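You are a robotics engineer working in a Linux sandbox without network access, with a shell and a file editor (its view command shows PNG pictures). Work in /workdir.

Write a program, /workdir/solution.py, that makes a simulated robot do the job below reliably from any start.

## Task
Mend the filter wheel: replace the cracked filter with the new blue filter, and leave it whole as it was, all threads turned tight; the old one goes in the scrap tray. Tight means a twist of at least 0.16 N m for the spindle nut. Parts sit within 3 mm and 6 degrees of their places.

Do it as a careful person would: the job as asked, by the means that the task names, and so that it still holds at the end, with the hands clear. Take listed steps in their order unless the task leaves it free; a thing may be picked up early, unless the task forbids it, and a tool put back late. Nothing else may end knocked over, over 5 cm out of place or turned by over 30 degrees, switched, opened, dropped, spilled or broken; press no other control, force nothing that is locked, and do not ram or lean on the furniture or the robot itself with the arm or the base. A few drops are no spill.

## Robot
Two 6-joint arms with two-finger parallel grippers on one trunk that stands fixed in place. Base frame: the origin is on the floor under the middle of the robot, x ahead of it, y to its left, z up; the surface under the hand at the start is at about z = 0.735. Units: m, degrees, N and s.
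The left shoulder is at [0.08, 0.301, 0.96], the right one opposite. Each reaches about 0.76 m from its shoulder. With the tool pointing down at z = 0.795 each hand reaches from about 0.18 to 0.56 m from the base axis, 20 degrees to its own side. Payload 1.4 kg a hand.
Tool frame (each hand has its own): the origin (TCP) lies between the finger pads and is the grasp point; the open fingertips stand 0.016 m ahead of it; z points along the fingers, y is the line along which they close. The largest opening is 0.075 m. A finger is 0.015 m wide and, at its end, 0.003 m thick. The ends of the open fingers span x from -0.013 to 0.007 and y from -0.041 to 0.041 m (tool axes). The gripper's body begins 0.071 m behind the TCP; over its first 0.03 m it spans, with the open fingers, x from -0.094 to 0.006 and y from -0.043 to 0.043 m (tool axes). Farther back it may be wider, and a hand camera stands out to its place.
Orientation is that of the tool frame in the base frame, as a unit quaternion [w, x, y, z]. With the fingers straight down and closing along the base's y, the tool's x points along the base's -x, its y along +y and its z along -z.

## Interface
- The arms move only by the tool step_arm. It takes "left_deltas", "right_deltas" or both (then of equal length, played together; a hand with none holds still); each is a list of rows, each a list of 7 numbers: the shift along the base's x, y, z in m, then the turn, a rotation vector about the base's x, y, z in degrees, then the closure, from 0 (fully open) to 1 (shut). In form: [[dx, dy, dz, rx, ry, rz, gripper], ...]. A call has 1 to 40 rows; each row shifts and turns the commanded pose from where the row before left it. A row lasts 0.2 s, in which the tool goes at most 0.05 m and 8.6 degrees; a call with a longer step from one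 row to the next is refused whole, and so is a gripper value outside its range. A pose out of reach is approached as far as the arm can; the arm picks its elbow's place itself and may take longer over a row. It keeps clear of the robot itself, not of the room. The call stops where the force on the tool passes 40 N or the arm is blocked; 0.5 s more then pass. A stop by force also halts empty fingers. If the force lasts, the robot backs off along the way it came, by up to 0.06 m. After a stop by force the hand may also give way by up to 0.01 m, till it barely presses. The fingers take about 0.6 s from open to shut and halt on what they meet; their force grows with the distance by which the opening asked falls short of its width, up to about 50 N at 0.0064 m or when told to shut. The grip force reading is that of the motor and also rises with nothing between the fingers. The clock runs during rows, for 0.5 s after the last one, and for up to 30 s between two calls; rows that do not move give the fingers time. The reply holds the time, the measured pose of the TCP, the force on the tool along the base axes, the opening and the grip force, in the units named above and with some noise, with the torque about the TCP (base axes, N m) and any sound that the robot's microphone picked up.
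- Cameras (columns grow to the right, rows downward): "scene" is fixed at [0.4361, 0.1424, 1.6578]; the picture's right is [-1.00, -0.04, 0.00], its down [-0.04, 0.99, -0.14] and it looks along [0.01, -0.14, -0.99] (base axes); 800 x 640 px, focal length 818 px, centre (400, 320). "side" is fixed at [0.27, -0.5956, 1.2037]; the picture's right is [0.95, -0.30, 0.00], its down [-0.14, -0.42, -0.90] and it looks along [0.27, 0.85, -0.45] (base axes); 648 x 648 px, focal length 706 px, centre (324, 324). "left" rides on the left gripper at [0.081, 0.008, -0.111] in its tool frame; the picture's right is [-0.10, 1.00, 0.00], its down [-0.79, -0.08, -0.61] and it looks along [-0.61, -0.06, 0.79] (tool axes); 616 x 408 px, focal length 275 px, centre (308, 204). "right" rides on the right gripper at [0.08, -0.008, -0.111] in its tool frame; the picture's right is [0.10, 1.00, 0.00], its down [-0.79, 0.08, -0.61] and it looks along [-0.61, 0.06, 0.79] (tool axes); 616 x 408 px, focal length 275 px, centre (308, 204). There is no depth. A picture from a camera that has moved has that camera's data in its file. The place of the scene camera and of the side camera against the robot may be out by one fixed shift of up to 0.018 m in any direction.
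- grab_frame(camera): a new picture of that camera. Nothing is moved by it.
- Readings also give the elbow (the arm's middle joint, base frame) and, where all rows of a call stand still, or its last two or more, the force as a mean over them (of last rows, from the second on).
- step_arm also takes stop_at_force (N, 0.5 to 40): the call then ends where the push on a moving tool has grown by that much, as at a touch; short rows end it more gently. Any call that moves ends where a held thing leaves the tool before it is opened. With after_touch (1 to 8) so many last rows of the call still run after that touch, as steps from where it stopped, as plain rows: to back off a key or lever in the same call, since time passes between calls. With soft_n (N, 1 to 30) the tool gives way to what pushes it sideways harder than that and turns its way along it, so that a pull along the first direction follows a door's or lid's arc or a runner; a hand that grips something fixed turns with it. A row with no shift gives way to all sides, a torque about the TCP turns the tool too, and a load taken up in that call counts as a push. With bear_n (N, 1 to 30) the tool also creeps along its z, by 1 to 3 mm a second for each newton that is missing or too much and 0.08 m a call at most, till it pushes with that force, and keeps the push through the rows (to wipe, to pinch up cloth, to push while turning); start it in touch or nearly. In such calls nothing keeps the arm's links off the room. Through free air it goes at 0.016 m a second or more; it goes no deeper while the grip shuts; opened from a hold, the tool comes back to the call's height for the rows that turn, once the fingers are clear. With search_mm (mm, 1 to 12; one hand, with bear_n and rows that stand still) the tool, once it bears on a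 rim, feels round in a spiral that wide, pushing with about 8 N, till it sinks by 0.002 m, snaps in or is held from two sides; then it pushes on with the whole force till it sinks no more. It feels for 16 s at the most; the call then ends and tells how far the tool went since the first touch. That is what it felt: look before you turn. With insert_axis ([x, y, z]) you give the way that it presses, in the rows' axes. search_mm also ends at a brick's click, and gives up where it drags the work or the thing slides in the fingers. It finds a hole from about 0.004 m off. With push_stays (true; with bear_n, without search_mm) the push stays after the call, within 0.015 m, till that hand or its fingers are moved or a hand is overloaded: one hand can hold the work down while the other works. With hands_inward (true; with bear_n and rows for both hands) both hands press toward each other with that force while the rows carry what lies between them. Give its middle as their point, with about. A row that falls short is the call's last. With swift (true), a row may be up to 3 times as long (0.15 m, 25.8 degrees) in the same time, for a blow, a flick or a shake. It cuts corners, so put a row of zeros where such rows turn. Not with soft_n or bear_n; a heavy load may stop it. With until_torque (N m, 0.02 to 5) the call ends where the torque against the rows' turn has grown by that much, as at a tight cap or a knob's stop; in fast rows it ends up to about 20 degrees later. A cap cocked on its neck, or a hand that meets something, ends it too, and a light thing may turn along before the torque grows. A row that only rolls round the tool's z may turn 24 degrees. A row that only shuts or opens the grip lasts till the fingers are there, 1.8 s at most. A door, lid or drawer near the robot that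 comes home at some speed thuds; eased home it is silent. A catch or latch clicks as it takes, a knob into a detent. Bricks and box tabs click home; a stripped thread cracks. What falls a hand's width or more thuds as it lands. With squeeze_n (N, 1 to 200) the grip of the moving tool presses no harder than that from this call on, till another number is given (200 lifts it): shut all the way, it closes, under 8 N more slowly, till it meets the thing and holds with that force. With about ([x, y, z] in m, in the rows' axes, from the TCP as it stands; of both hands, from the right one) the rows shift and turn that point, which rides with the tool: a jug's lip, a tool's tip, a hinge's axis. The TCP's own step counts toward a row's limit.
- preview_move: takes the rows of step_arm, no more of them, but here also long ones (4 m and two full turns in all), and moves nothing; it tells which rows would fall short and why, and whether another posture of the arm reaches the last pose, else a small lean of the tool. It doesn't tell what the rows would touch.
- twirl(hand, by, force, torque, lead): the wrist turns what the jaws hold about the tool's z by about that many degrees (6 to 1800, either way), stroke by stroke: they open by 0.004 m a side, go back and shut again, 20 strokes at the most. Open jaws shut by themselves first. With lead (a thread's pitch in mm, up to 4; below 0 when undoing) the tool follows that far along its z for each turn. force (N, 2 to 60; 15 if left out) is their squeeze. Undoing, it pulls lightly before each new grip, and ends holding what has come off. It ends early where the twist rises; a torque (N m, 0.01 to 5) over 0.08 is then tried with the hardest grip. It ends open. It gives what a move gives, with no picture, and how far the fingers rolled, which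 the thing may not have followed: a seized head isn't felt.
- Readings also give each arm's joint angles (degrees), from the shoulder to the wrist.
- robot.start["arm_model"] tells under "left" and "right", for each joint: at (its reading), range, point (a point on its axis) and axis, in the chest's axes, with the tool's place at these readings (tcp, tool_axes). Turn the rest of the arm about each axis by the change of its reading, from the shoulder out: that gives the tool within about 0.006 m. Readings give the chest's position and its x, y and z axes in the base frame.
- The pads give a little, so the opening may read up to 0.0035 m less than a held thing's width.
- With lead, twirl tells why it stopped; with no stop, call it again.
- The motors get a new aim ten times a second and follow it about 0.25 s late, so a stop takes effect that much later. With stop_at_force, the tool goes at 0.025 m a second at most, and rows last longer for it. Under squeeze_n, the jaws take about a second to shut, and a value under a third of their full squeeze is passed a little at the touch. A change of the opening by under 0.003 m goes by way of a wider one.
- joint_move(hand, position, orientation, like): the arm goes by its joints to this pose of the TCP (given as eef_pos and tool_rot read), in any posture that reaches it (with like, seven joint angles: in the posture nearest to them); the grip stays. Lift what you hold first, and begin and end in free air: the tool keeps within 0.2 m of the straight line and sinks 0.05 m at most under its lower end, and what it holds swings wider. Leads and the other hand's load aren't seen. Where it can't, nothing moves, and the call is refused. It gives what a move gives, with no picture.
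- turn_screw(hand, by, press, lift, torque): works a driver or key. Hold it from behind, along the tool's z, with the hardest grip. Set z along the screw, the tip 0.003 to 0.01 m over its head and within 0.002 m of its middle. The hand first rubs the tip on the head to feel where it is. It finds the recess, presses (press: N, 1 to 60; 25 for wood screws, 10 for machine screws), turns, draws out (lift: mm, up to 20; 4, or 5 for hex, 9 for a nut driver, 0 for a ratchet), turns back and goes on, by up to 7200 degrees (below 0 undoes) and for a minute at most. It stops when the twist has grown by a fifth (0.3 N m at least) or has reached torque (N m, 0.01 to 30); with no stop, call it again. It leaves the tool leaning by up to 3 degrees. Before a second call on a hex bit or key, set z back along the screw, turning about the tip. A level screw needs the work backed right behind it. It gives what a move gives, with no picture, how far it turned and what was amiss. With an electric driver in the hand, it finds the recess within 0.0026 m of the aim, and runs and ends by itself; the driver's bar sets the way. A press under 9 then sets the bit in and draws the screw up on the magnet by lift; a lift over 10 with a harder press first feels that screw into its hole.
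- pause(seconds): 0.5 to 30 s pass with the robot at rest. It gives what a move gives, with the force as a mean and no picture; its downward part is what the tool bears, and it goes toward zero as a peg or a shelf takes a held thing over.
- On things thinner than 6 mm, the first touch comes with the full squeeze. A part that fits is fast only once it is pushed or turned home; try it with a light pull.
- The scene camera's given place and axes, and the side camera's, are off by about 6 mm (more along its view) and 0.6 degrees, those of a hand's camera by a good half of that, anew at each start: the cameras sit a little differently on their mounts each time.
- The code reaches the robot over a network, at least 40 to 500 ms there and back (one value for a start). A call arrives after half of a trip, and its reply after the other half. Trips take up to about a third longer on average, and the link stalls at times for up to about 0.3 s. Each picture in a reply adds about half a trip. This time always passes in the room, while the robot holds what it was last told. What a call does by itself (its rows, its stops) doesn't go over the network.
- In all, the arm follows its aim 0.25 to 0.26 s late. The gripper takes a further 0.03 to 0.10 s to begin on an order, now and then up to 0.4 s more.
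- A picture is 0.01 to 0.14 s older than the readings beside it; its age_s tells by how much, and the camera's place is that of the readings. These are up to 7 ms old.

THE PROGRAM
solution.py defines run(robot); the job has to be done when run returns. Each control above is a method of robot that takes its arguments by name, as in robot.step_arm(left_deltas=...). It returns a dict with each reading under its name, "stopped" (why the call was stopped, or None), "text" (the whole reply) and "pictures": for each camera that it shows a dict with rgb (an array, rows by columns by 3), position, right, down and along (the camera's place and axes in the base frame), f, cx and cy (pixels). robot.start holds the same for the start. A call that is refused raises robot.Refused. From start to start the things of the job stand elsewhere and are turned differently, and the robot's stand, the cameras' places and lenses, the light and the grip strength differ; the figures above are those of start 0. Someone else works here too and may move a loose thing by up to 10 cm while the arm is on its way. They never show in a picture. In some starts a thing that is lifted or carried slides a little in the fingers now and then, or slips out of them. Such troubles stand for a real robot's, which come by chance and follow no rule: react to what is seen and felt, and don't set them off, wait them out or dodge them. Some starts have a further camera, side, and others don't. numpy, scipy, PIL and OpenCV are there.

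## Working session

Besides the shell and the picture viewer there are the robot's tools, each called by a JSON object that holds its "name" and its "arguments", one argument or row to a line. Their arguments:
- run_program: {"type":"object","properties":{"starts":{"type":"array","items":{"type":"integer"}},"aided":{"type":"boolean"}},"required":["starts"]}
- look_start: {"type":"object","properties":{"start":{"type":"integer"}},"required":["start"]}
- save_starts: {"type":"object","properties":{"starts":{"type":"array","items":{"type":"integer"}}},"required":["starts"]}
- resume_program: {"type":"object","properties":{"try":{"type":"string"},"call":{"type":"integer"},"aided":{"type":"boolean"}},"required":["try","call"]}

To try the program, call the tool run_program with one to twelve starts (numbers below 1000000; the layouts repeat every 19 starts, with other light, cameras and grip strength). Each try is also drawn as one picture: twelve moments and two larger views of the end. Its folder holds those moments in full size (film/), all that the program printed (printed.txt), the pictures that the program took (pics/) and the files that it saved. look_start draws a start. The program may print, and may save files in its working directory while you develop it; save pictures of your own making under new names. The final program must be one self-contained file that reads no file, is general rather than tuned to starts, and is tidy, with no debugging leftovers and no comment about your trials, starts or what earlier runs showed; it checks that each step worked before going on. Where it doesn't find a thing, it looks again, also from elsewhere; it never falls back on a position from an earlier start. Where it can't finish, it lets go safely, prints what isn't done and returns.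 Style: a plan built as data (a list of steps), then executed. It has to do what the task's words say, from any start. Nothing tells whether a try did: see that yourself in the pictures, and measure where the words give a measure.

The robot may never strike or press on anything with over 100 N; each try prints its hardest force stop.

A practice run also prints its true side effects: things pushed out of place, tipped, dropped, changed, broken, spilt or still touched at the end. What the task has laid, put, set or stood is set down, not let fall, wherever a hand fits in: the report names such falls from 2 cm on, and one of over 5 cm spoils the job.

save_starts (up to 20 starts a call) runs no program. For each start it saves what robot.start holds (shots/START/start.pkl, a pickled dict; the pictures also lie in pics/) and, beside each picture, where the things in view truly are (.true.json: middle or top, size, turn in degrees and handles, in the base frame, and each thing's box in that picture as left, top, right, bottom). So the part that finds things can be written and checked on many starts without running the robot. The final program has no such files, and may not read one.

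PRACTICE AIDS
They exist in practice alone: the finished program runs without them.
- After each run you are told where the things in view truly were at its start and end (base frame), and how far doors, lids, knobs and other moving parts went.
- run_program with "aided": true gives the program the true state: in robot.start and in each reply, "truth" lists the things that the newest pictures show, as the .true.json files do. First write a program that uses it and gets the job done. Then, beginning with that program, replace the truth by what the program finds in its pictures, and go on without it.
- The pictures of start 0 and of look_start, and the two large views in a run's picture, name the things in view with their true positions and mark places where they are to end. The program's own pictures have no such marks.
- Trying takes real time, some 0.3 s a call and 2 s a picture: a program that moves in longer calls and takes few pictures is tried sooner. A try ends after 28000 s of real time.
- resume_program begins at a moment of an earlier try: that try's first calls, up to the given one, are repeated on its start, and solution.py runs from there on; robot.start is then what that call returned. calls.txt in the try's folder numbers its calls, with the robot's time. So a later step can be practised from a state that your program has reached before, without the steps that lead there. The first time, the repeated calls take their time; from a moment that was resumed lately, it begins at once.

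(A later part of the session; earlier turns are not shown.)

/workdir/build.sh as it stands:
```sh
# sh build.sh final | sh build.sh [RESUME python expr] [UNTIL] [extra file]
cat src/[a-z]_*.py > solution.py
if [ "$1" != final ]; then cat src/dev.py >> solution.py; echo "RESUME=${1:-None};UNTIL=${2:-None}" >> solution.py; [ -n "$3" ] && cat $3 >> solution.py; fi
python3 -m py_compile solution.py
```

```bash
cd /workdir; sed -n 1,330p src/h_job.py
```

```text
# ---------------------------------------------------------------- handling

LEANS = (10, 13, 16, 19, 22, 25, 29, 33, 37, 41, 45, 48, 51)
STEEPEST_AT_SEAT = 25
YAWS = np.arange(-80, 81, 10)
HOVER = 0.055
LAY_BY, HANDOVER = (0.36, 0.36), (0.38, -0.02)
LOOKOUTS = [("left", (0.38, 0.08, 1.0), -35, 27), ("left", (0.33, 0.26, 1.0), -10, 24),
            ("left", (0.27, 0.32, 0.98), 10, 0), ("left", (0.29, 0.08, 0.98), -45, 0),
            ("left", (0.46, 0.2, 1.0), -15, 30), ("left", (0.36, 0.44, 1.0), 15, 22),
            ("right", (0.4, -0.2, 0.98), 15, 27), ("right", (0.3, -0.2, 0.98), 15, 5)]
NUDGES = MM * np.array([(0, 0), (0, 0), (1.3, 0), (-1.3, 0)])
SEATED = 2.9 * MM


def height_over(part, berth):
    return part.place[2, 3] - berth.place[2, 3]


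def reluctance(part):
    """The cost of turning a part on its way; one that is not round had best keep its heading."""
    return 3 if part.period else 0.5


class Handler:
    """Finding, picking and placing with either arm."""

    def __init__(self, robot):
        self.scene = Scene()
        self.arms = {side: Arm(robot, side) for side in ("left", "right")}
        self.cameras = [FixedCamera(robot, name) for name in ("scene", "side")
                        if name in robot.start["pictures"]]
        self.tried = []

    # ---- getting about

    def travel(self, arm, goal):
        """Up, across and down to a pose, no higher than it takes to pass over everything."""
        start, points = arm.place, hand_points(arm.opening)
        if arm.load:
            points = np.vstack([points, carry(arm.load.at.local, rim(arm.load.radius, 0, spacing=4)[0])])
        obstacles = self.scene.obstacles(arm.load) if not self.scene.module.lost else ()
        count = 2 + int(max(apart(start, goal) / 0.015, angle_between(start, goal) / 10))
        low = min(start[2, 3], goal[2, 3])
        for height in np.arange(low, low + 0.2, 0.01):
            ends = [arm.within_reach(raised(end, height - end[2, 3])) if height > end[2, 3] + 0.002 else end
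                    for end in (start, goal)]
            if all(gaps(carry(tool, points), drums).min(initial=1) > 0.012
                   for tool in between(*ends, count) for drums in obstacles):
                break
        if ends[0] is not start:
            arm.move(ends[0], 0.02)
            if arm.place[2, 3] < height - 0.008:
                raise Mishap(f"the {arm.side} hand does not get high enough to pass")
        arm.move(ends[1])
        if ends[1] is not goal:
            arm.move(goal, 0.015)

    def go_home(self, *arms):
        for arm in arms or self.arms.values():
            if norm(arm.place[:3, 3] - arm.home[:3, 3]) > 0.04:
                self.travel(arm, arm.home)

    def engage(self, side, study=True):
        """The arm of this side, ready for work, with the other one out of its way."""
        arm = self.arms[side]
        self.go_home(*(other for other in self.arms.values() if other is not arm))
        for yaw in (0, 25, -25):
            if arm.mount is None:
                arm.move(arm.home @ spun(yaw))
                arm.find_camera()
        if arm.mount is None:
            raise Mishap(f"the {side} camera does not show the fingers clearly")
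        if study and not arm.aligned and not self.scene.module.lost:
            self.study_module(arm)
        return arm

    def study_module(self, arm, asides=(0, 35, -35, 15, -15)):
        """Look at the module from several sides, which calibrates the arm."""
        module, views = self.scene.module, []
        for aside in asides:
            yaw = heading(module.place[:3, 3] - ARM_FOOT[arm.side]) + aside
            for lean in range(12, 46, 4):
                back = 0.24 * np.tan(np.radians(lean + 21))
                lens = module.place[:3, 3] + turn(UP * yaw) @ (-back, 0, 0.27)
                tool = pose(tool_turn(yaw, lean), lens) @ shift(*-arm.mount[:3, 3])
                if arm.slack(tool) > 10 and carry(tool, WRIST)[0] > 0.19 and len(views) < 3:
                    self.travel(arm, tool)
                    view = self.scene.observe(arm)
                    if view.sure:
                        self.scene.map_table(view)
                        views.append(view)
                    break
        if len(views) < 2:
            raise Mishap(f"the {arm.side} camera does not find the module")
        return views

    def pictures(self):
        """Pictures of the table, from one place after another."""
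        self.go_home()
        for camera in self.cameras:
            yield self.scene.observe(camera)
        for side, at, yaw, lean in LOOKOUTS:
            arm = self.engage(side)
            arm.jaws(FULL_OPENING)
            self.travel(arm, pose(tool_turn(yaw, lean), at))
            yield self.scene.observe(arm)

    def find(self, *things):
        """Look around until none of these things is lost."""
        pictures = self.pictures()
        while missing := [thing for thing in things if thing.lost]:
            view = next(pictures, None)
            if view is None:
                raise Mishap(f"the {missing[0].name} is nowhere to be seen")
            if not self.scene.module.lost:
                self.scene.map_table(view)
                for thing in missing:
                    if thing.lost:
                        self.scene.locate(view, thing)

    def check(self, arm, thing):
        """Look at a thing from where the hand is, and bring its place up to date."""
        for _ in range(2):
            if self.scene.locate(self.scene.observe(arm), thing):
                return
        thing.lost = True
        raise Mishap(f"the {thing.name} is not where it was")

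    # ---- choosing

    def spots(self, part, wish):
        """Free places on the table that the left hand reaches with ease, the handiest first."""
        reach = norm(BENCH[:, :2] - ARM_FOOT["left"][:2], axis=1)
        spare = self.scene.room(part) - part.radius * MM
        cost = norm(BENCH[:, :2] - wish, axis=1) + 5 * np.maximum(0.05 - spare, 0)
        cost[(spare < 0.025) | (reach < 0.24) | (reach > 0.47) | (BENCH[:, 0] < 0.3)] = np.inf
        while np.isfinite(cost.min()):
            spot = BENCH[cost.argmin()]
            yield Berth(None, pose(part.place[:3, :3] if tilt_of(part.place) < 1 else None, spot))
            cost[norm(BENCH - spot, axis=1) < 0.04] = np.inf

    def choose(self, part, source, berth):
        """The cost and the (side, yaw, lean) of the best grip that takes a part from a place to a berth."""
        obstacles, best, least = self.scene.obstacles(part), None, np.inf
        ends = [(end.place, end.base is self.scene.module) for end in (source, berth)]
        seated = any(on_module for _, on_module in ends)
        turning = reluctance(part) * (YAWS[:, None] != YAWS)
        for side, arm in self.arms.items():
            for lean in LEANS:
                basic = lean / 8 + (1.5 if side == "right" else 0)
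                if basic > least or seated and (lean > STEEPEST_AT_SEAT or side == "right"):
                    break
                take, give = ([awkwardness(arm, grasp(part, place, yaw, lean), part, obstacles,
                                           HOVER + on_module * part.lead_in * MM) for yaw in YAWS]
                              for place, on_module in ends)
                take += np.array([self.tried.count((part, side, yaw, lean)) for yaw in YAWS])
                cost = basic + np.add.outer(take, give) + turning
                if cost.min() < least:
                    least, best = cost.min(), (side, YAWS[cost.min(1).argmin()], lean)
        return least, best

    def best_turn(self, arm, part, berths):
        """Of these berths the one that suits the hand, turned as little against the part as it can be."""
        obstacles, held, options = self.scene.obstacles(part), inv(part.at.local), []
        for berth in berths:
            step = part.period if part.period and berth.base is self.scene.module else 10
            change = heading(part.place[:3, 0]) - heading(berth.place[:3, 0])
            first = step * np.round(change / step) if part.period else change
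            for more in np.arange(0, 360, step):
                option = Berth(berth.base, berth.local @ spun(first + more))
                cost = awkwardness(arm, option.place @ held, part, obstacles, 0.03)
                options.append((cost + reluctance(part) * (more > 0), option))
        cost, best = min(options, key=lambda pair: pair[0], default=(np.inf, None))
        if cost > TOLERABLE * (10 if best and best.base is None else 1):
            raise Mishap(f"the {part.name} cannot be put there as it is held")
        return best

    # ---- picking

    def close_in(self, arm, part, yaw, lean):
        """Bring the open fingers round a part, steering by the hand's camera."""
        arm.jaws(part.grip.opening * MM)
        self.travel(arm, raised(grasp(part, part.place, yaw, lean), HOVER))
        for height, leeway in ((0.03, 0.025), (0.018, 0.009), (0.007, 0.006), (0, 0.005)):
            expected = part.place
            self.check(arm, part)
            if apart(part.place, expected) > leeway:
                raise Mishap(f"the {part.name} has moved")
            arm.move(raised(grasp(part, part.place, yaw, lean), height), 0.008 if height > 0.01 else 0.004)
        for leeway in (1.3, 1.7, 2.2, 2.8, 3.5):
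            self.check(arm, part)
            goal = grasp(part, part.place, yaw, lean)
            error = norm(goal[:3, 3] - arm.place[:3, 3]) / MM
            if error < leeway:
                return
            if error > 8:
                break
            arm.move(between(arm.place, goal, 3)[1], 0.004)
        raise Mishap(f"the fingers do not get round the {part.name}")

    def shut_on(self, arm, part, squeeze=None):
        arm.jaws(0, squeeze_n=squeeze or part.grip.squeeze)
        if abs(arm.opening / MM - part.grip.width) > 3:
            arm.jaws(part.grip.opening * MM)
            raise Mishap(f"the fingers did not close on the {part.name}")

    def take_hold(self, arm, part):
        """Note how the part sits in the shut fingers."""
        view = self.scene.observe(arm)
        fit = track(view, part.shape, part.place, JUST_GRIPPED, self.scene.screens(part), yaw=yaw_of(arm.place))
        part.put_at(fit.place if fit.share > 0.4 else part.place, arm)
        arm.load = part

    def pick(self, part, side, yaw, lean):
        arm = self.engage(side)
        guided = part.lead_in * MM if part.base is self.scene.module else 0
        self.tried.append((part, side, yaw, lean))
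        self.close_in(arm, part, yaw, lean)
        self.shut_on(arm, part)
        self.take_hold(arm, part)
        arm.follow([arm.place] + between(arm.place, raised(arm.place, guided + 0.02), 5 + int(guided / 0.004)))
        return arm

    def mind_grip(self, arm, part, view, may_have_slid=True):
        """Bring a held part's place in the fingers up to date; tells whether the picture shows it."""
        def merit(trial):
            moved = norm(trial.place[:3, 3] - part.place[:3, 3]) / SLID[3]
            return trial.share - 0.015 * (moved ** 2 + (angle_between(trial.place, part.place) / SLID[1]) ** 2)

        screens, yaw = self.scene.screens(part), yaw_of(arm.place)
        fit = track(view, part.shape, part.place, STEADY, screens, (3, 2, 2), yaw=yaw)
        if fit.share < 0.75 and may_have_slid:
            starts = [arm.place @ pose(turn((0, pitch, 0))) @ part.at.local for pitch in (0, -6, 6, -12, 12)]
            spins = range(-15, 16, 3) if part.period else (0,)
            slid = max((track(view, part.shape, part.place, SLID, screens, (4, 3, 2, 2), place, yaw)
                        for start in starts for place in comb(view, part.shape, start, 8 * MM, spins, screens)[:1]),
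                       key=merit, default=fit)
            fit = slid if merit(slid) > fit.share + 0.12 else fit
        if fit.share > 0.45:
            part.put_at(fit.place, arm)
        return fit.share > 0.45

    # ---- placing

    def over(self, part, berth, height):
        """The tool pose that has the held part this high over a berth."""
        return raised(berth.place, height) @ inv(part.at.local)

    def let_go(self, arm, part, berth):
        arm.load = None
        arm.jaws(part.grip.opening * MM)
        part.put_at(berth.place, berth.base)
        arm.move(raised(arm.place, 0.035), 0.007)

    def set_down(self, arm, part, berths):
        """Stand the held part on the table or in the tray."""
        berth = self.best_turn(arm, part, berths)
        self.travel(arm, self.over(part, berth, 0.045))
        self.mind_grip(arm, part, self.scene.observe(arm))
        if berth.base is self.scene.tray:
            expected = berth.place
            self.check(arm, berth.base)
            if apart(berth.place, expected) > 0.02:
                raise Mishap("the scrap tray has moved")
            berth = Berth(berth.base, inv(berth.base.place) @ pose(expected[:3, :3], berth.place[:3, 3]))
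        arm.move(self.over(part, berth, 0.028), 0.008)
        for _ in range(5):
            before = height_over(part, berth)
            if arm.feel(-0.02 - before, 2.3 * MM, 4.5 * MM if 4 * MM < before < 0.024 else 2.2 * MM):
                raise Mishap(f"the {part.name} met nothing to stand on")
            if height_over(part, berth) < 2 * MM or height_over(part, berth) > before - 1.5 * MM and before < 0.024:
                break
        if height_over(part, berth) > 0.012:
            self.scene.bare &= norm(BENCH - berth.place[:3, 3], axis=1) > 0.03
            raise Mishap(f"something is in the way under the {part.name}")
        self.let_go(arm, part, berth)

    def line_up(self, arm, part, berth, level, nudge):
        """Steer the held part by the hand's camera to a level over its seat."""
        aside, misses = pose(at=turn(UP * yaw_of(arm.place)) @ (*nudge, 0)), 0
        for _ in range(7):
            view = self.scene.observe(arm)
            if not (self.mind_grip(arm, part, view) and view.sure):
                misses += 1
                if misses > 2:
                    raise Mishap(f"the {part.name} or its seat does not show as it should")
            goal = aside @ self.over(part, berth, level)
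            above = arm.place[2, 3] - goal[2, 3]
            if apart(goal, arm.place) < 0.6 * MM and above < 2.5 * MM:
                return
            arm.move(raised(goal, above / 3 if above > 6 * MM else 0), 0.005)

    def sink(self, arm, part, berth):
        """Lower the held part as far as it goes; tells whether that is its seat."""
        for _ in range(5):
            arm.feel(-0.005 - height_over(part, berth), stride=2.3 * MM)
            if height_over(part, berth) < 1.8 * MM or not arm.jiggle(levelled(part.place, TABLE)):
                break
        shows = self.mind_grip(arm, part, self.scene.observe(arm), may_have_slid=False)
        return shows and height_over(part, berth) < SEATED

    def insert(self, arm, part, berths):
        """Lower the held part into or onto its seat in the module."""
        berth, level = self.best_turn(arm, part, berths), (part.lead_in + 3.5) * MM
        self.travel(arm, self.over(part, berth, level + 0.025))
        for nudge in NUDGES:
            self.line_up(arm, part, berth, level, nudge)
            if self.sink(arm, part, berth):
                return self.let_go(arm, part, berth)
            arm.move(raised(arm.place, level + 0.015 - height_over(part, berth)), 0.004)
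        raise Mishap(f"the {part.name} does not go onto its seat")

    def transfer(self, part, berths, choice):
        arm = part.base if isinstance(part.base, Arm) else self.pick(part, *choice)
        (self.insert if berths[0].base is self.scene.module else self.set_down)(arm, part, berths)
        self.check(arm, part)

    def routes(self, part, berths):
        """Ways to these berths as (cost, first berth, grip): with one grip, then by way of a spot
        where the part is set down and gripped anew."""
        for berth in berths:
            cost, grip = self.choose(part, part.at, berth)
            yield cost, berth, grip
        for spot in islice(self.spots(part, HANDOVER), 5):
            cost, grip = self.choose(part, part.at, spot)
            if cost < TOLERABLE:
                yield cost + 20 + min(self.choose(part, spot, berth)[0] for berth in berths), spot, grip
```

```bash
cd /workdir; sed -n 330,530p src/h_job.py; cat src/dev.py; cat x_break.py; cat off.py lib.py ed.py
```

```text
                yield cost + 20 + min(self.choose(part, spot, berth)[0] for berth in berths), spot, grip

    def bring(self, part, berths):
        """Take a part to one of these berths: by the first route that is clear, else by the least tight."""
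        if not berths:
            raise Mishap(f"there is no room for the {part.name}")
        if isinstance(part.base, Arm):
            return self.transfer(part, berths, None)
        for _ in range(4):
            least, stop, grip = TOLERABLE, None, None
            for route in self.routes(part, berths):
                least, stop, grip = min((least, stop, grip), route, key=lambda option: option[0])
                if least < CLASH:
                    break
            if stop is None:
                break
            self.transfer(part, [stop], grip)
            if any(stop is berth for berth in berths):
                return
        raise Mishap(f"no grip takes the {part.name} to its place")


# ---------------------------------------------------------------- the job

STROKES = ((120, 16), (90, 25), (60, 51))      # degrees, and the steepest lean for them
NUT_SQUEEZE = 35
SNUG_TWIST, TIGHT_TWIST, AMPLE_TWIST = 0.14, 0.25, 0.31      # N m as read, with the wrist's friction
ATTEMPTS = 8


class Job(Handler):

    def survey(self, *things):
        scene = self.scene
        self.find(scene.module)
        strength = [[] for _ in SLOTS]
        for view in self.study_module(self.engage("left", study=False)) if scene.slot is None else ():
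            glasses = np.c_[SLOTS, np.full(len(SLOTS), 55)] * MM
            covered = hidden(glasses, carry(inv(scene.module.place), view.eye), [drum(29, 60, 108)])
            for slot in np.flatnonzero(~covered):
                strength[slot].append(glass_colour(view, carry(scene.module.place, glasses[slot])))
        if scene.slot is None:
            strength = [max((value for value in seen if value is not None), default=1) for seen in strength]
            if min(strength) > 0.25:
                raise Mishap("no filter looks cracked")
            scene.assume_whole(int(np.argmin(strength)))
        self.find(*things)

    def stance(self, arm, nut):
        """The middle yaw, the lean and the length of the strokes that the hand can make."""
        for stroke, steepest in STROKES:
            yaw = np.clip(heading(nut.place[:3, 3] - ARM_FOOT[arm.side]), stroke / 2 - 76, 76 - stroke / 2)
            for lean in LEANS[:LEANS.index(steepest) + 1]:
                if all(arm.slack(raised(grasp(nut, nut.place, yaw + aside, lean), height)) > 8
                       for aside in (-stroke / 2, 0, stroke / 2) for height in (0, 0.03)):
                    return yaw, lean, stroke
        raise Mishap("the nut is out of reach")

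    def strokes(self, arm, nut, way):
        """Grip the nut anew for one stroke after another, and yield the stroke's angle;
        `way` is +1 to undo, -1 to do up."""
        yaw, lean, stroke = self.stance(arm, nut)
        yaw -= way * stroke / 2
        self.close_in(arm, nut, yaw, lean)
        for _ in range(int(1.7 * 360 * THREAD / PITCH / stroke)):
            self.shut_on(arm, nut, NUT_SQUEEZE)
            yield way * stroke
            arm.jaws(nut.grip.opening * MM)
            arm.circle(nut.place, yaw - yaw_of(arm.place))
            for _ in range(3):
                self.check(arm, nut)
                goal = grasp(nut, nut.place, yaw, lean)
                error = norm(goal[:3, 3] - arm.place[:3, 3])
                arm.move(goal, 0.004)
                if error < 2 * MM:
                    break

    def unscrew(self, nut):
        self.find(nut)
        if nut.base is not self.scene.module:
            return
        arm = self.engage("left")
        for stroke in self.strokes(arm, nut, 1):
            arm.circle(nut.place, stroke, PITCH)
            if height_over(nut, self.scene.seat_of(nut)) > -2 * MM:
                foot, start = nut.place, arm.place
                if arm.feel(0.010, limit=3 * MM):
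                    nut.put_at(raised(foot, arm.place[2, 3] - start[2, 3]), arm)
                    arm.load = nut
                    return arm.move(raised(arm.place, 0.02), 0.005)
        raise Mishap("the nut does not come off")

    def set_aside(self, part):
        self.find(part)
        if part.base is not None:
            self.bring(part, list(islice(self.spots(part, LAY_BY), 3)))

    def scrap(self, part):
        tray = self.scene.tray
        self.find(tray, part)
        if part.base is not tray:
            self.bring(part, [Berth(tray, shift(z=0.004))])
        if part.base is not tray:
            raise Mishap(f"the {part.name} is not in the tray")

    def fit(self, part):
        self.find(part)
        seat = self.scene.seat_of(part)
        if part.base is not seat.base or height_over(part, seat) > SEATED:
            self.bring(part, [seat])
        if height_over(part, seat) > SEATED:
            raise Mishap(f"the {part.name} stands proud of its seat")

    def wring(self, arm, nut):
        """Turn the nut on in small steps with the hardest grip; tells whether it got tight."""
        arm.jaws(0, squeeze_n=60)
        twists, held = [], 0
        while held < AMPLE_TWIST and len(twists) < 16:
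            arm.circle(nut.place, -2.5)
            twists.append(arm.twist)
            held = max(held, sum(twists[-3:]) / 3)
        return held > TIGHT_TWIST

    def tighten(self, nut):
        self.fit(nut)
        arm, snug = self.engage("left"), False
        for stroke in self.strokes(arm, nut, -1):
            low = height_over(nut, self.scene.seat_of(nut)) < 1.3 * MM - THREAD
            if not (snug and low):
                arm.follow([arm.place, raised(arm.place, -1 * MM)])
                arm.circle(nut.place, stroke, PITCH, 4 if low else 7.5, until_torque=SNUG_TWIST)
                snug = bool(arm.stopped) or arm.twist > SNUG_TWIST
            elif snug := self.wring(arm, nut):
                arm.jaws(nut.grip.opening * MM)
                return arm.move(raised(arm.place, 0.04), 0.008)
        raise Mishap("the nut does not get tight")

    def withdraw(self):
        self.go_home()

    def recover(self):
        """After a mishap: hands up, and whatever they hold onto the table."""
        for arm in self.arms.values():
            if arm.place[2, 3] < TABLE + 0.15:
                if not arm.load:
                    arm.jaws(max(arm.opening + 0.008, 0.034))
                arm.move(raised(arm.place, min(0.07, TABLE + 0.16 - arm.place[2, 3])), 0.005)
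            if arm.load:
                self.bring(arm.load, list(islice(self.spots(arm.load, HANDOVER), 4)))

    def perform(self, action, *names):
        """Carry out one step of the plan, with further attempts; tells whether it worked."""
        self.tried.clear()
        for attempt in range(ATTEMPTS):
            try:
                if attempt:
                    self.recover()
                action(self, *(self.scene.things[name] for name in names))
                return True
            except Mishap as mishap:
                print(f"{describe(action, *names)}: {mishap}")
        return False


PLAN = [
    (Job.survey, "scrap tray", "new filter"),
    (Job.unscrew, "spindle nut"),
    (Job.set_aside, "spindle nut"),
    (Job.set_aside, "belt pulley"),
    (Job.set_aside, "wheel cover"),
    (Job.set_aside, "baffle ring"),
    (Job.scrap, "cracked filter"),
    (Job.fit, "new filter"),
    (Job.fit, "baffle ring"),
    (Job.fit, "wheel cover"),
    (Job.fit, "belt pulley"),
    (Job.fit, "spindle nut"),
    (Job.tighten, "spindle nut"),
    (Job.withdraw,),
]


def describe(action, *names):
    return f"{action.__name__.replace('_', ' ')} {', '.join(names)}".strip()


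def run(robot):
    job = Job(robot)
    for index, step in enumerate(PLAN):
        if not job.perform(*step):
            job.perform(Job.recover)
            job.perform(Job.withdraw)
            print("Not done:", "; ".join(describe(*left) for left in PLAN[index:]))
            return
    print("Done.")


# ================================================================ development harness
import pickle, time, sys, os
np.set_printoptions(precision=2,suppress=True,linewidth=220)
LOG=open('log.txt','w'); SHOTS=[]; DEV=dict(n=0,truth=[],job=None,clock=0)
def log(*a): print(*a,file=LOG,flush=True)
class Count:
    def __init__(s,robot): s._r=robot;s.start=robot.start;s.Refused=robot.Refused
    def __getattr__(s,k):
        if k.startswith('_'): raise AttributeError(k)
        f=getattr(s._r,k)
        def g(**kw):
            DEV['n']+=1;r=f(**kw);DEV['reply']=r;DEV['clock']=r.get('clock',DEV['clock'])
            if k=='grab_frame': DEV['truth']=r.get('truth',[])
            return r
        return g
def _rel(p):
    m=DEV['job'].scene.module
    return (p[:3,3]-(m.place[:3,3] if m.at else 0))*1e3
_send=Arm.send
def send(s,rows,**k):
    before=s.place
    try: _send(s,rows,**k)
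    finally:
        r=DEV['reply'];who=sys._getframe(1)
        while who.f_code.co_name in('follow','move','send','circle'): who=who.f_back
        extra=''.join(' | '+l for l in r['text'].split('\n') if l and not l.startswith(('left_','right_','chest','clock','left joint','right joint')))
        log(f"{DEV['n']:4d} t{DEV['clock']:.0f} {s.side[0]} {who.f_code.co_name} n{len(rows)} cmd{np.sum(rows,0)[:3]*1e3} got{(s.place-before)[:3,3]*1e3} at{_rel(s.place)} y{yaw_of(s.place):.0f} l{180-tilt_of(s.place):.0f} F{np.array(r[s.side+'_wrist_force'])} Mz{s.twist:.2f} w{s.opening*1e3:.1f}"+(f" STOP {s.stopped}" if s.stopped else '')+extra[:200])
Arm.send=send
_track=track;FITS=[]
def track(view,shape,guess,spread,others=(),*a,**k):
    f=_track(view,shape,guess,spread,others,*a,**k)
    view.fits=getattr(view,'fits',[])+[(shape,f,others,view.camera)]
    who=sys._getframe(1).f_code.co_name
    if who=='<genexpr>' or who=='find_near' or who=='<listcomp>': view.fits.pop()
    elif who!='search': log(f"       fit {who} share{f.share:.2f} n{f.count} d{(f.place-guess)[:3,3]*1e3} turn{turn_of(f.place[:3,:3]@guess[:3,:3].T)}")
    return f
_search=search
def search(view,thing,*a,**k):
    n=len(getattr(view,'fits',[]));f=_search(view,thing,*a,**k);tried=getattr(view,'fits',[])[n:]
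    if f: log(f"       {thing.name} share{f.share:.2f} n{f.count} tries{len(tried)}"+(f" d{(f.place-thing.place)[:3,3]*1e3} turn{turn_of(f.place[:3,:3]@thing.place[:3,:3].T)}" if thing.at else f" at{f.place[:3,3]}"))
    else: log(f"       {thing.name} NOT FOUND {[round(float(t[1].share),2) for t in tried][:8]}")
    if tried: view.fits=view.fits[:n]+[tried[-1] if f else max(tried,key=lambda t:t[1].share)]
    return f
_near=find_near
def find_near(view,shape,place,spread,others):
    f=_near(view,shape,place,spread,others)
    if f: view.fits=view.fits+[(shape,f,others,view.camera)];log(f"       near share{f.share:.2f} n{f.count} d{(f.place-place)[:3,3]*1e3} turn{turn_of(f.place[:3,:3]@place[:3,:3].T)}")
    else: log('       near NONE')
    return f
_observe=Scene.observe
def flush():
    v=DEV.pop('view',None)
    if v is None: return
    marks=[];c=v.camera
    for shape,f,others,cam in getattr(v,'fits',[]):
        v.camera=cam;marks.append(v.project(carry(f.place,shape.outline(v,f.place,others)[0])).astype(np.float32))
    v.camera=c
    SHOTS.append(dict(v.meta,rgb=cv2.imencode('.png',v.rgb)[1].tobytes(),camera=c,given=v.given,fingers=cv2.imencode('.png',v.fingers)[1].tobytes(),f=v.focal,centre=v.centre,marks=marks,sure=v.sure))
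def observe(s,camera):
    flush();who=sys._getframe(1)
    if who.f_code.co_name in('check',): who=who.f_back
    name=getattr(camera,'side',None) or camera.name
    log(f"{DEV['n']+1:4d} look#{len(SHOTS)} {name} {who.f_code.co_name}")
    v=_observe(s,camera);DEV['view']=v
    v.meta=dict(tag=f"{name[0]}:{who.f_code.co_name}",call=DEV['n'],truth=DEV['truth'],step=DEV.get('step'),slot=s.slot,tool=getattr(camera,'place',None),opening=getattr(camera,'opening',0),
        places={k:(t.place,getattr(t.base,'name',None) or getattr(t.base,'side',None),t.lost) for k,t in s.things.items() if t.at})
    load=getattr(camera,'load',None);M=[t for t in DEV['truth'] if t['name']=='filter module']
    if load and M:
        c=carry(load.place,(0,0,load.height*MM/2))-s.module.place[:3,3]
        T=[t for t in DEV['truth'] if load.name.split()[-1] in t['name'] and t['name']!='filter module']
        R=turn(UP*wrap(heading(s.module.place[:3,0])-M[0]['yaw'],180))
        E=[(c-R@(np.array(t['centre'])-(*M[0]['centre'][:2],TABLE)),t) for t in T]
        if E: e,t=min(E,key=lambda e:norm(e[0]));log(f"       belief-truth {t['name']} {e*1e3} tilt{t['tilt']}/{tilt_of(load.place):.1f}")
    return v
Scene.observe=observe
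_choose=Handler.choose
def choose(s,part,source,berth):
    t=time.time();c=_choose(s,part,source,berth);log(f"       choose {part.name} {source.place[:2,3]}->{berth.place[:2,3]}: {c} {time.time()-t:.1f}s");return c
Handler.choose=choose
class Saver(pickle.Pickler):
    def persistent_id(s,o):
        if isinstance(o,Count): return ('robot',)
        if isinstance(o,type) and o.__name__ in('Job','Scene','Arm','FixedCamera','Calibration','Thing','Berth','Grip','Shape'): return ('cls',o.__name__)
        if callable(o) and getattr(o,'__name__','')=='<lambda>': return ('none',)
def save_state(job,index):
    with open(f'state_{index}.pkl','wb') as f: Saver(f).dump((job,DEV['n']))
def load_state(path,robot):
    class L(pickle.Unpickler):
        def persistent_load(s,p): return robot if p[0]=='robot' else globals()[p[1]] if p[0]=='cls' else None
    job,DEV['n']=L(open(path,'rb')).load()
    for k,new in make_things().items():
        old=job.scene.things[k];old.__dict__.update({a:b for a,b in new.__dict__.items() if a not in('at','lost')})
    job.tried=[]
    if job.scene.slot is not None: job.scene.module.body=open_module(job.scene.slot)
    return job
_print=print
def print(*a,**k):
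    _print(*a,**k)
    if 'file' not in k: log('PRINT',*a)
ATTEMPTS=5
def run(robot):
    robot=Count(robot);t0=time.time()
    job=DEV['job']=load_state(f'/workdir/runs/{RESUME[0]}/state_{RESUME[1]}.pkl',robot) if RESUME else Job(robot)
    try:
        for index,step in list(enumerate(PLAN))[RESUME[1] if RESUME else 0:UNTIL]:
            DEV['step']=index;save_state(job,index);log(f"STEP {index} {describe(*step)} call {DEV['n']} real {time.time()-t0:.0f}s")
            if not job.perform(*step):
                job.perform(Job.recover);job.perform(Job.withdraw);print('Not done from',describe(*step));return
        save_state(job,UNTIL or len(PLAN));log(f"STEP end call {DEV['n']}")
        if 'extra' in globals(): extra(job)
        print(f"Done t={DEV['clock']:.0f} calls={DEV['n']} pics={len(SHOTS)}")
    finally:
        flush();pickle.dump(SHOTS,open('shots.pkl','wb'))
def extra(job):
    arm,nut=job.arms['left'],job.scene.things['spindle nut']
    for _ in job.strokes(arm,nut,1):
        T=[]
        for k in range(14):
            arm.circle(nut.place,2);T.append(arm.twist)
        print('breakaway',np.array(T));arm.jaws(.04);arm.move(raised(arm.place,.05));return
from lib import *
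exec(open('src/dev.py').read().replace("open('log.txt','w')","open('/dev/null','w')"))
from builtins import print as _print
class R: start=None
def state(run,n): return load_state(f'runs/{run}/state_{n}.pkl',R())
def why(arm,tool,part,obstacles,headroom):
    slack=min(arm.slack(tool),arm.slack(raised(tool,headroom))+3)
    if slack<0: return ' reach'
    if carry(tool,[WRIST,LENS])[:,0].min()<0.185: return '  back'
    points=carry(tool,np.vstack([hand_points(g*MM) for g in (part.grip.opening,part.grip.width)]))
    known,unknown=(gaps(points,d) for d in obstacles)
    c=[5-slack,-0.5-known.min(initial=1)/MM,1-(points[:,2].min()-TABLE)/MM]
    if max(c)>0: return f" {'skt'[int(np.argmax(c))]}{max(c):4.1f}"
    return f"{awkwardness(arm,tool,part,obstacles,headroom):6.1f}"
def table(job,name,place,side='left',leans=LEANS,head=HOVER):
    part=job.scene.things[name];arm=job.arms[side];ob=job.scene.obstacles(part)
    print(name,place[:3,3],side);print('   '+''.join(f"{y:6d}" for y in YAWS))
    for l in leans: print(f"{l:3d}"+''.join(why(arm,grasp(part,place,y,l),part,ob,head) for y in YAWS))
def things(job):
    for n,t in job.scene.things.items():
        if t.at: print(n,np.round(t.place[:3,3],3).tolist(),t.lost,f"{tilt_of(t.place):.1f}")
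import pickle,glob,sys,os
for _f in sorted(glob.glob('/workdir/src/[a-z]_*.py')): exec(open(_f).read())
from mont import montage
np.set_printoptions(precision=2,suppress=True,linewidth=200)
def shots(run): return pickle.load(open(sorted(glob.glob('/workdir/runs/'+run+'*'))[0]+'/shots.pkl','rb'))
def view_of(s):
    g=s['given'];c=s['centre']+.5
    rgb=s['rgb'] if isinstance(s['rgb'],np.ndarray) else cv2.imdecode(np.frombuffer(s['rgb'],np.uint8),1)
    v=View(dict(right=g[:3,0],down=g[:3,1],along=g[:3,2],position=g[:3,3],rgb=rgb,f=s['f'],cx=c[0],cy=c[1]),s['camera']);v.fingers=s['fingers'] if isinstance(s['fingers'],np.ndarray) else cv2.imdecode(np.frombuffer(s['fingers'],np.uint8),0);v.tool=s.get('tool');return v
def draw(v,sets,box=None,z=3,label=''):
    x0,y0,x1,y1=box or (0,0,*v.rgb.shape[1::-1]);x0,y0=max(0,int(x0)),max(0,int(y0))
    i=v.rgb[y0:int(y1),x0:int(x1),::-1];i=(255*(i/255.)**0.7).astype(np.uint8);i=cv2.resize(i,None,fx=z,fy=z,interpolation=cv2.INTER_CUBIC)
    for P,col in zip(sets,[(0,255,0),(0,255,255),(255,0,255),(0,0,255)]*9):
        for u in P: cv2.circle(i,tuple(np.round((u-[x0,y0]+.5)*z-.5).astype(int).tolist()),1,col,-1)
    cv2.putText(i,label,(4,18),0,.6,(0,255,255),2);return i
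def adjust(build,P,prior,obs,rounds=(3,3,2,2,2,2),verbose=True):
    """P: dict mm; prior: dict sigma mm (default 1); obs: list of dict(v,place,spread,others,kind)"""
    names=list(P);P0=dict(P);P=dict(P)
    for o in obs:o['guess']=o['place'].copy()
    for reach in rounds:
        H=np.diag([prior.get(n,1.)**-2. for n in names]);g=H@np.array([P[n]-P0[n] for n in names])
        for o in obs:
            v=o['v'];mk=lambda Q:build({k:x*MM for k,x in Q.items()},o.get('kind'))
            sh=mk(P);f=track(v,sh,o['guess'],o['spread'],o.get('others',()),reaches=(reach,reach,2),start=o['place']);o['place']=pl=f.place;o['fit']=f;o['shape']=sh
            pts,tg,seen=sh.seen(v,pl,o.get('others',()));pts,tg=pts[seen],tg[seen];eye=carry(inv(pl),v.eye)
            U=v.project(carry(pl,pts));N=v.normals(carry(pl,pts),tg@pl[:3,:3].T);off,st=v.edges(U,N,reach)
            w=np.clip((st-3)/12,0,1)/(1+(off/(.2*reach))**2)/.4**2
            A=[]
            for n in names:
                q=mk({**P,n:P[n]+1e-4}).contour(eye)[0]
                A.append(((v.project(carry(pl,q[seen]))-U)*N).sum(1)/1e-4 if len(q)==len(seen) else 0*off)
            A=np.array(A).T
            B=np.array([((v.project(carry(nudged(pl,p),pts))-U)*N).sum(1)/p.sum() for p in np.diag([1e-3]*3+[1e-6]*3)]).T
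            BB=inv(B.T@(w[:,None]*B)+np.diag(np.array(o['spread'],float)**-2));AB=A.T@(w[:,None]*B)
            H+=A.T@(w[:,None]*A)-AB@BB@AB.T;g+=A.T@(w*-off)
        d=-np.linalg.solve(H,g)
        if verbose>1: print(d)
        for n,x in zip(names,d):P[n]+=x
    if verbose:
        print(' '.join(f"{n}={P[n]:.2f}({s:.2f})" for n,s in zip(names,np.sqrt(np.diag(inv(H))))));print('shares',np.array([o['fit'].share for o in obs]))
    return P
def sheet(obs,half=None,z=3,cols=4):
    ims=[]
    for o in obs:
        U=o['v'].project(carry(o['place'],o['shape'].outline(o['v'],o['place'],o.get('others',()))[0]));c=(U.max(0)+U.min(0))/2
        ims.append(draw(o['v'],[U],(c[0]-half,c[1]-half,c[0]+half,c[1]+half),z,f"{o['fit'].share:.2f}"))
    cv2.imwrite('/workdir/v/a.png',montage(ims,cols))
def true_module(S):
    """precise true module pose from the rounded centres of things on it"""
    T=[s['truth'] for s in S if sum(t['name']=='baffle ring' for t in s['truth'])>=5][0];M=[t for t in T if t['name']=='filter module'][0]
    P=np.array([t['centre'][:2] for t in T if t['name']=='baffle ring']);best=None
    for yaw in np.arange(-.5,.51,.05)+M['yaw']:
        Q=np.array(SLOTS)*MM@turn(UP*yaw)[:2,:2].T
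        for dx in np.arange(-.5,.51,.05)*MM:
            for dy in np.arange(-.5,.51,.05)*MM:
                c=np.array(M['centre'][:2])+(dx,dy);D=P[:,None]-(Q+c);e=D[np.arange(len(P)),norm(D,axis=2).argmin(1)]
                if abs(e).max()<=.5001*MM: best=(best or [])+[(yaw,*c)]
    y,a,b=np.mean(best,0);return pose(turn(UP*y),(a,b,TABLE))
def true_place(s,name,TM,height):
    mod,near=s['places']['module'][0],s['places'][name][0]
    if abs(wrap(heading(mod[:3,0])-heading(TM[:3,0])))>90: TM=TM@spun(180)
    W=mod@inv(TM);T=[t for t in s['truth'] if name.split()[-1] in t['name'] and t['name']!='filter module']
    if not T: return None,None
    t=min(T,key=lambda t:norm(carry(W,t['centre'])-near[:3,3]))
    return pose(turn(UP*heading(near[:3,0])),carry(W,t['centre'])-UP*height*MM/2),t
def sub(path,a,b):
    path='/workdir/src/'+path;s=open(path).read();assert s.count(a)==1,(path,a,s.count(a));open(path,'w').write(s.replace(a,b))
def cut(path,start,end,new):
    path='/workdir/src/'+path;s=open(path).read();assert s.count(start)==1,(start,s.count(start));i=s.index(start);j=s.index(end,i+len(start)) if end else len(s);open(path,'w').write(s[:i]+new+s[j:])
```

```bash
cd /workdir; sh build.sh None None x_break.py && echo ok; ls runs | tail -15; df -h . | tail -1
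```

```text
ok
025_start6
025_start8
025_start9
026_start11
026_start12
026_start14
026_start15
026_start16
026_start17
026_start18
026_start38
026_start4
026_start45
026_start6
026_start8
/dev/vda        252G  6.0G   76G   8% /
```

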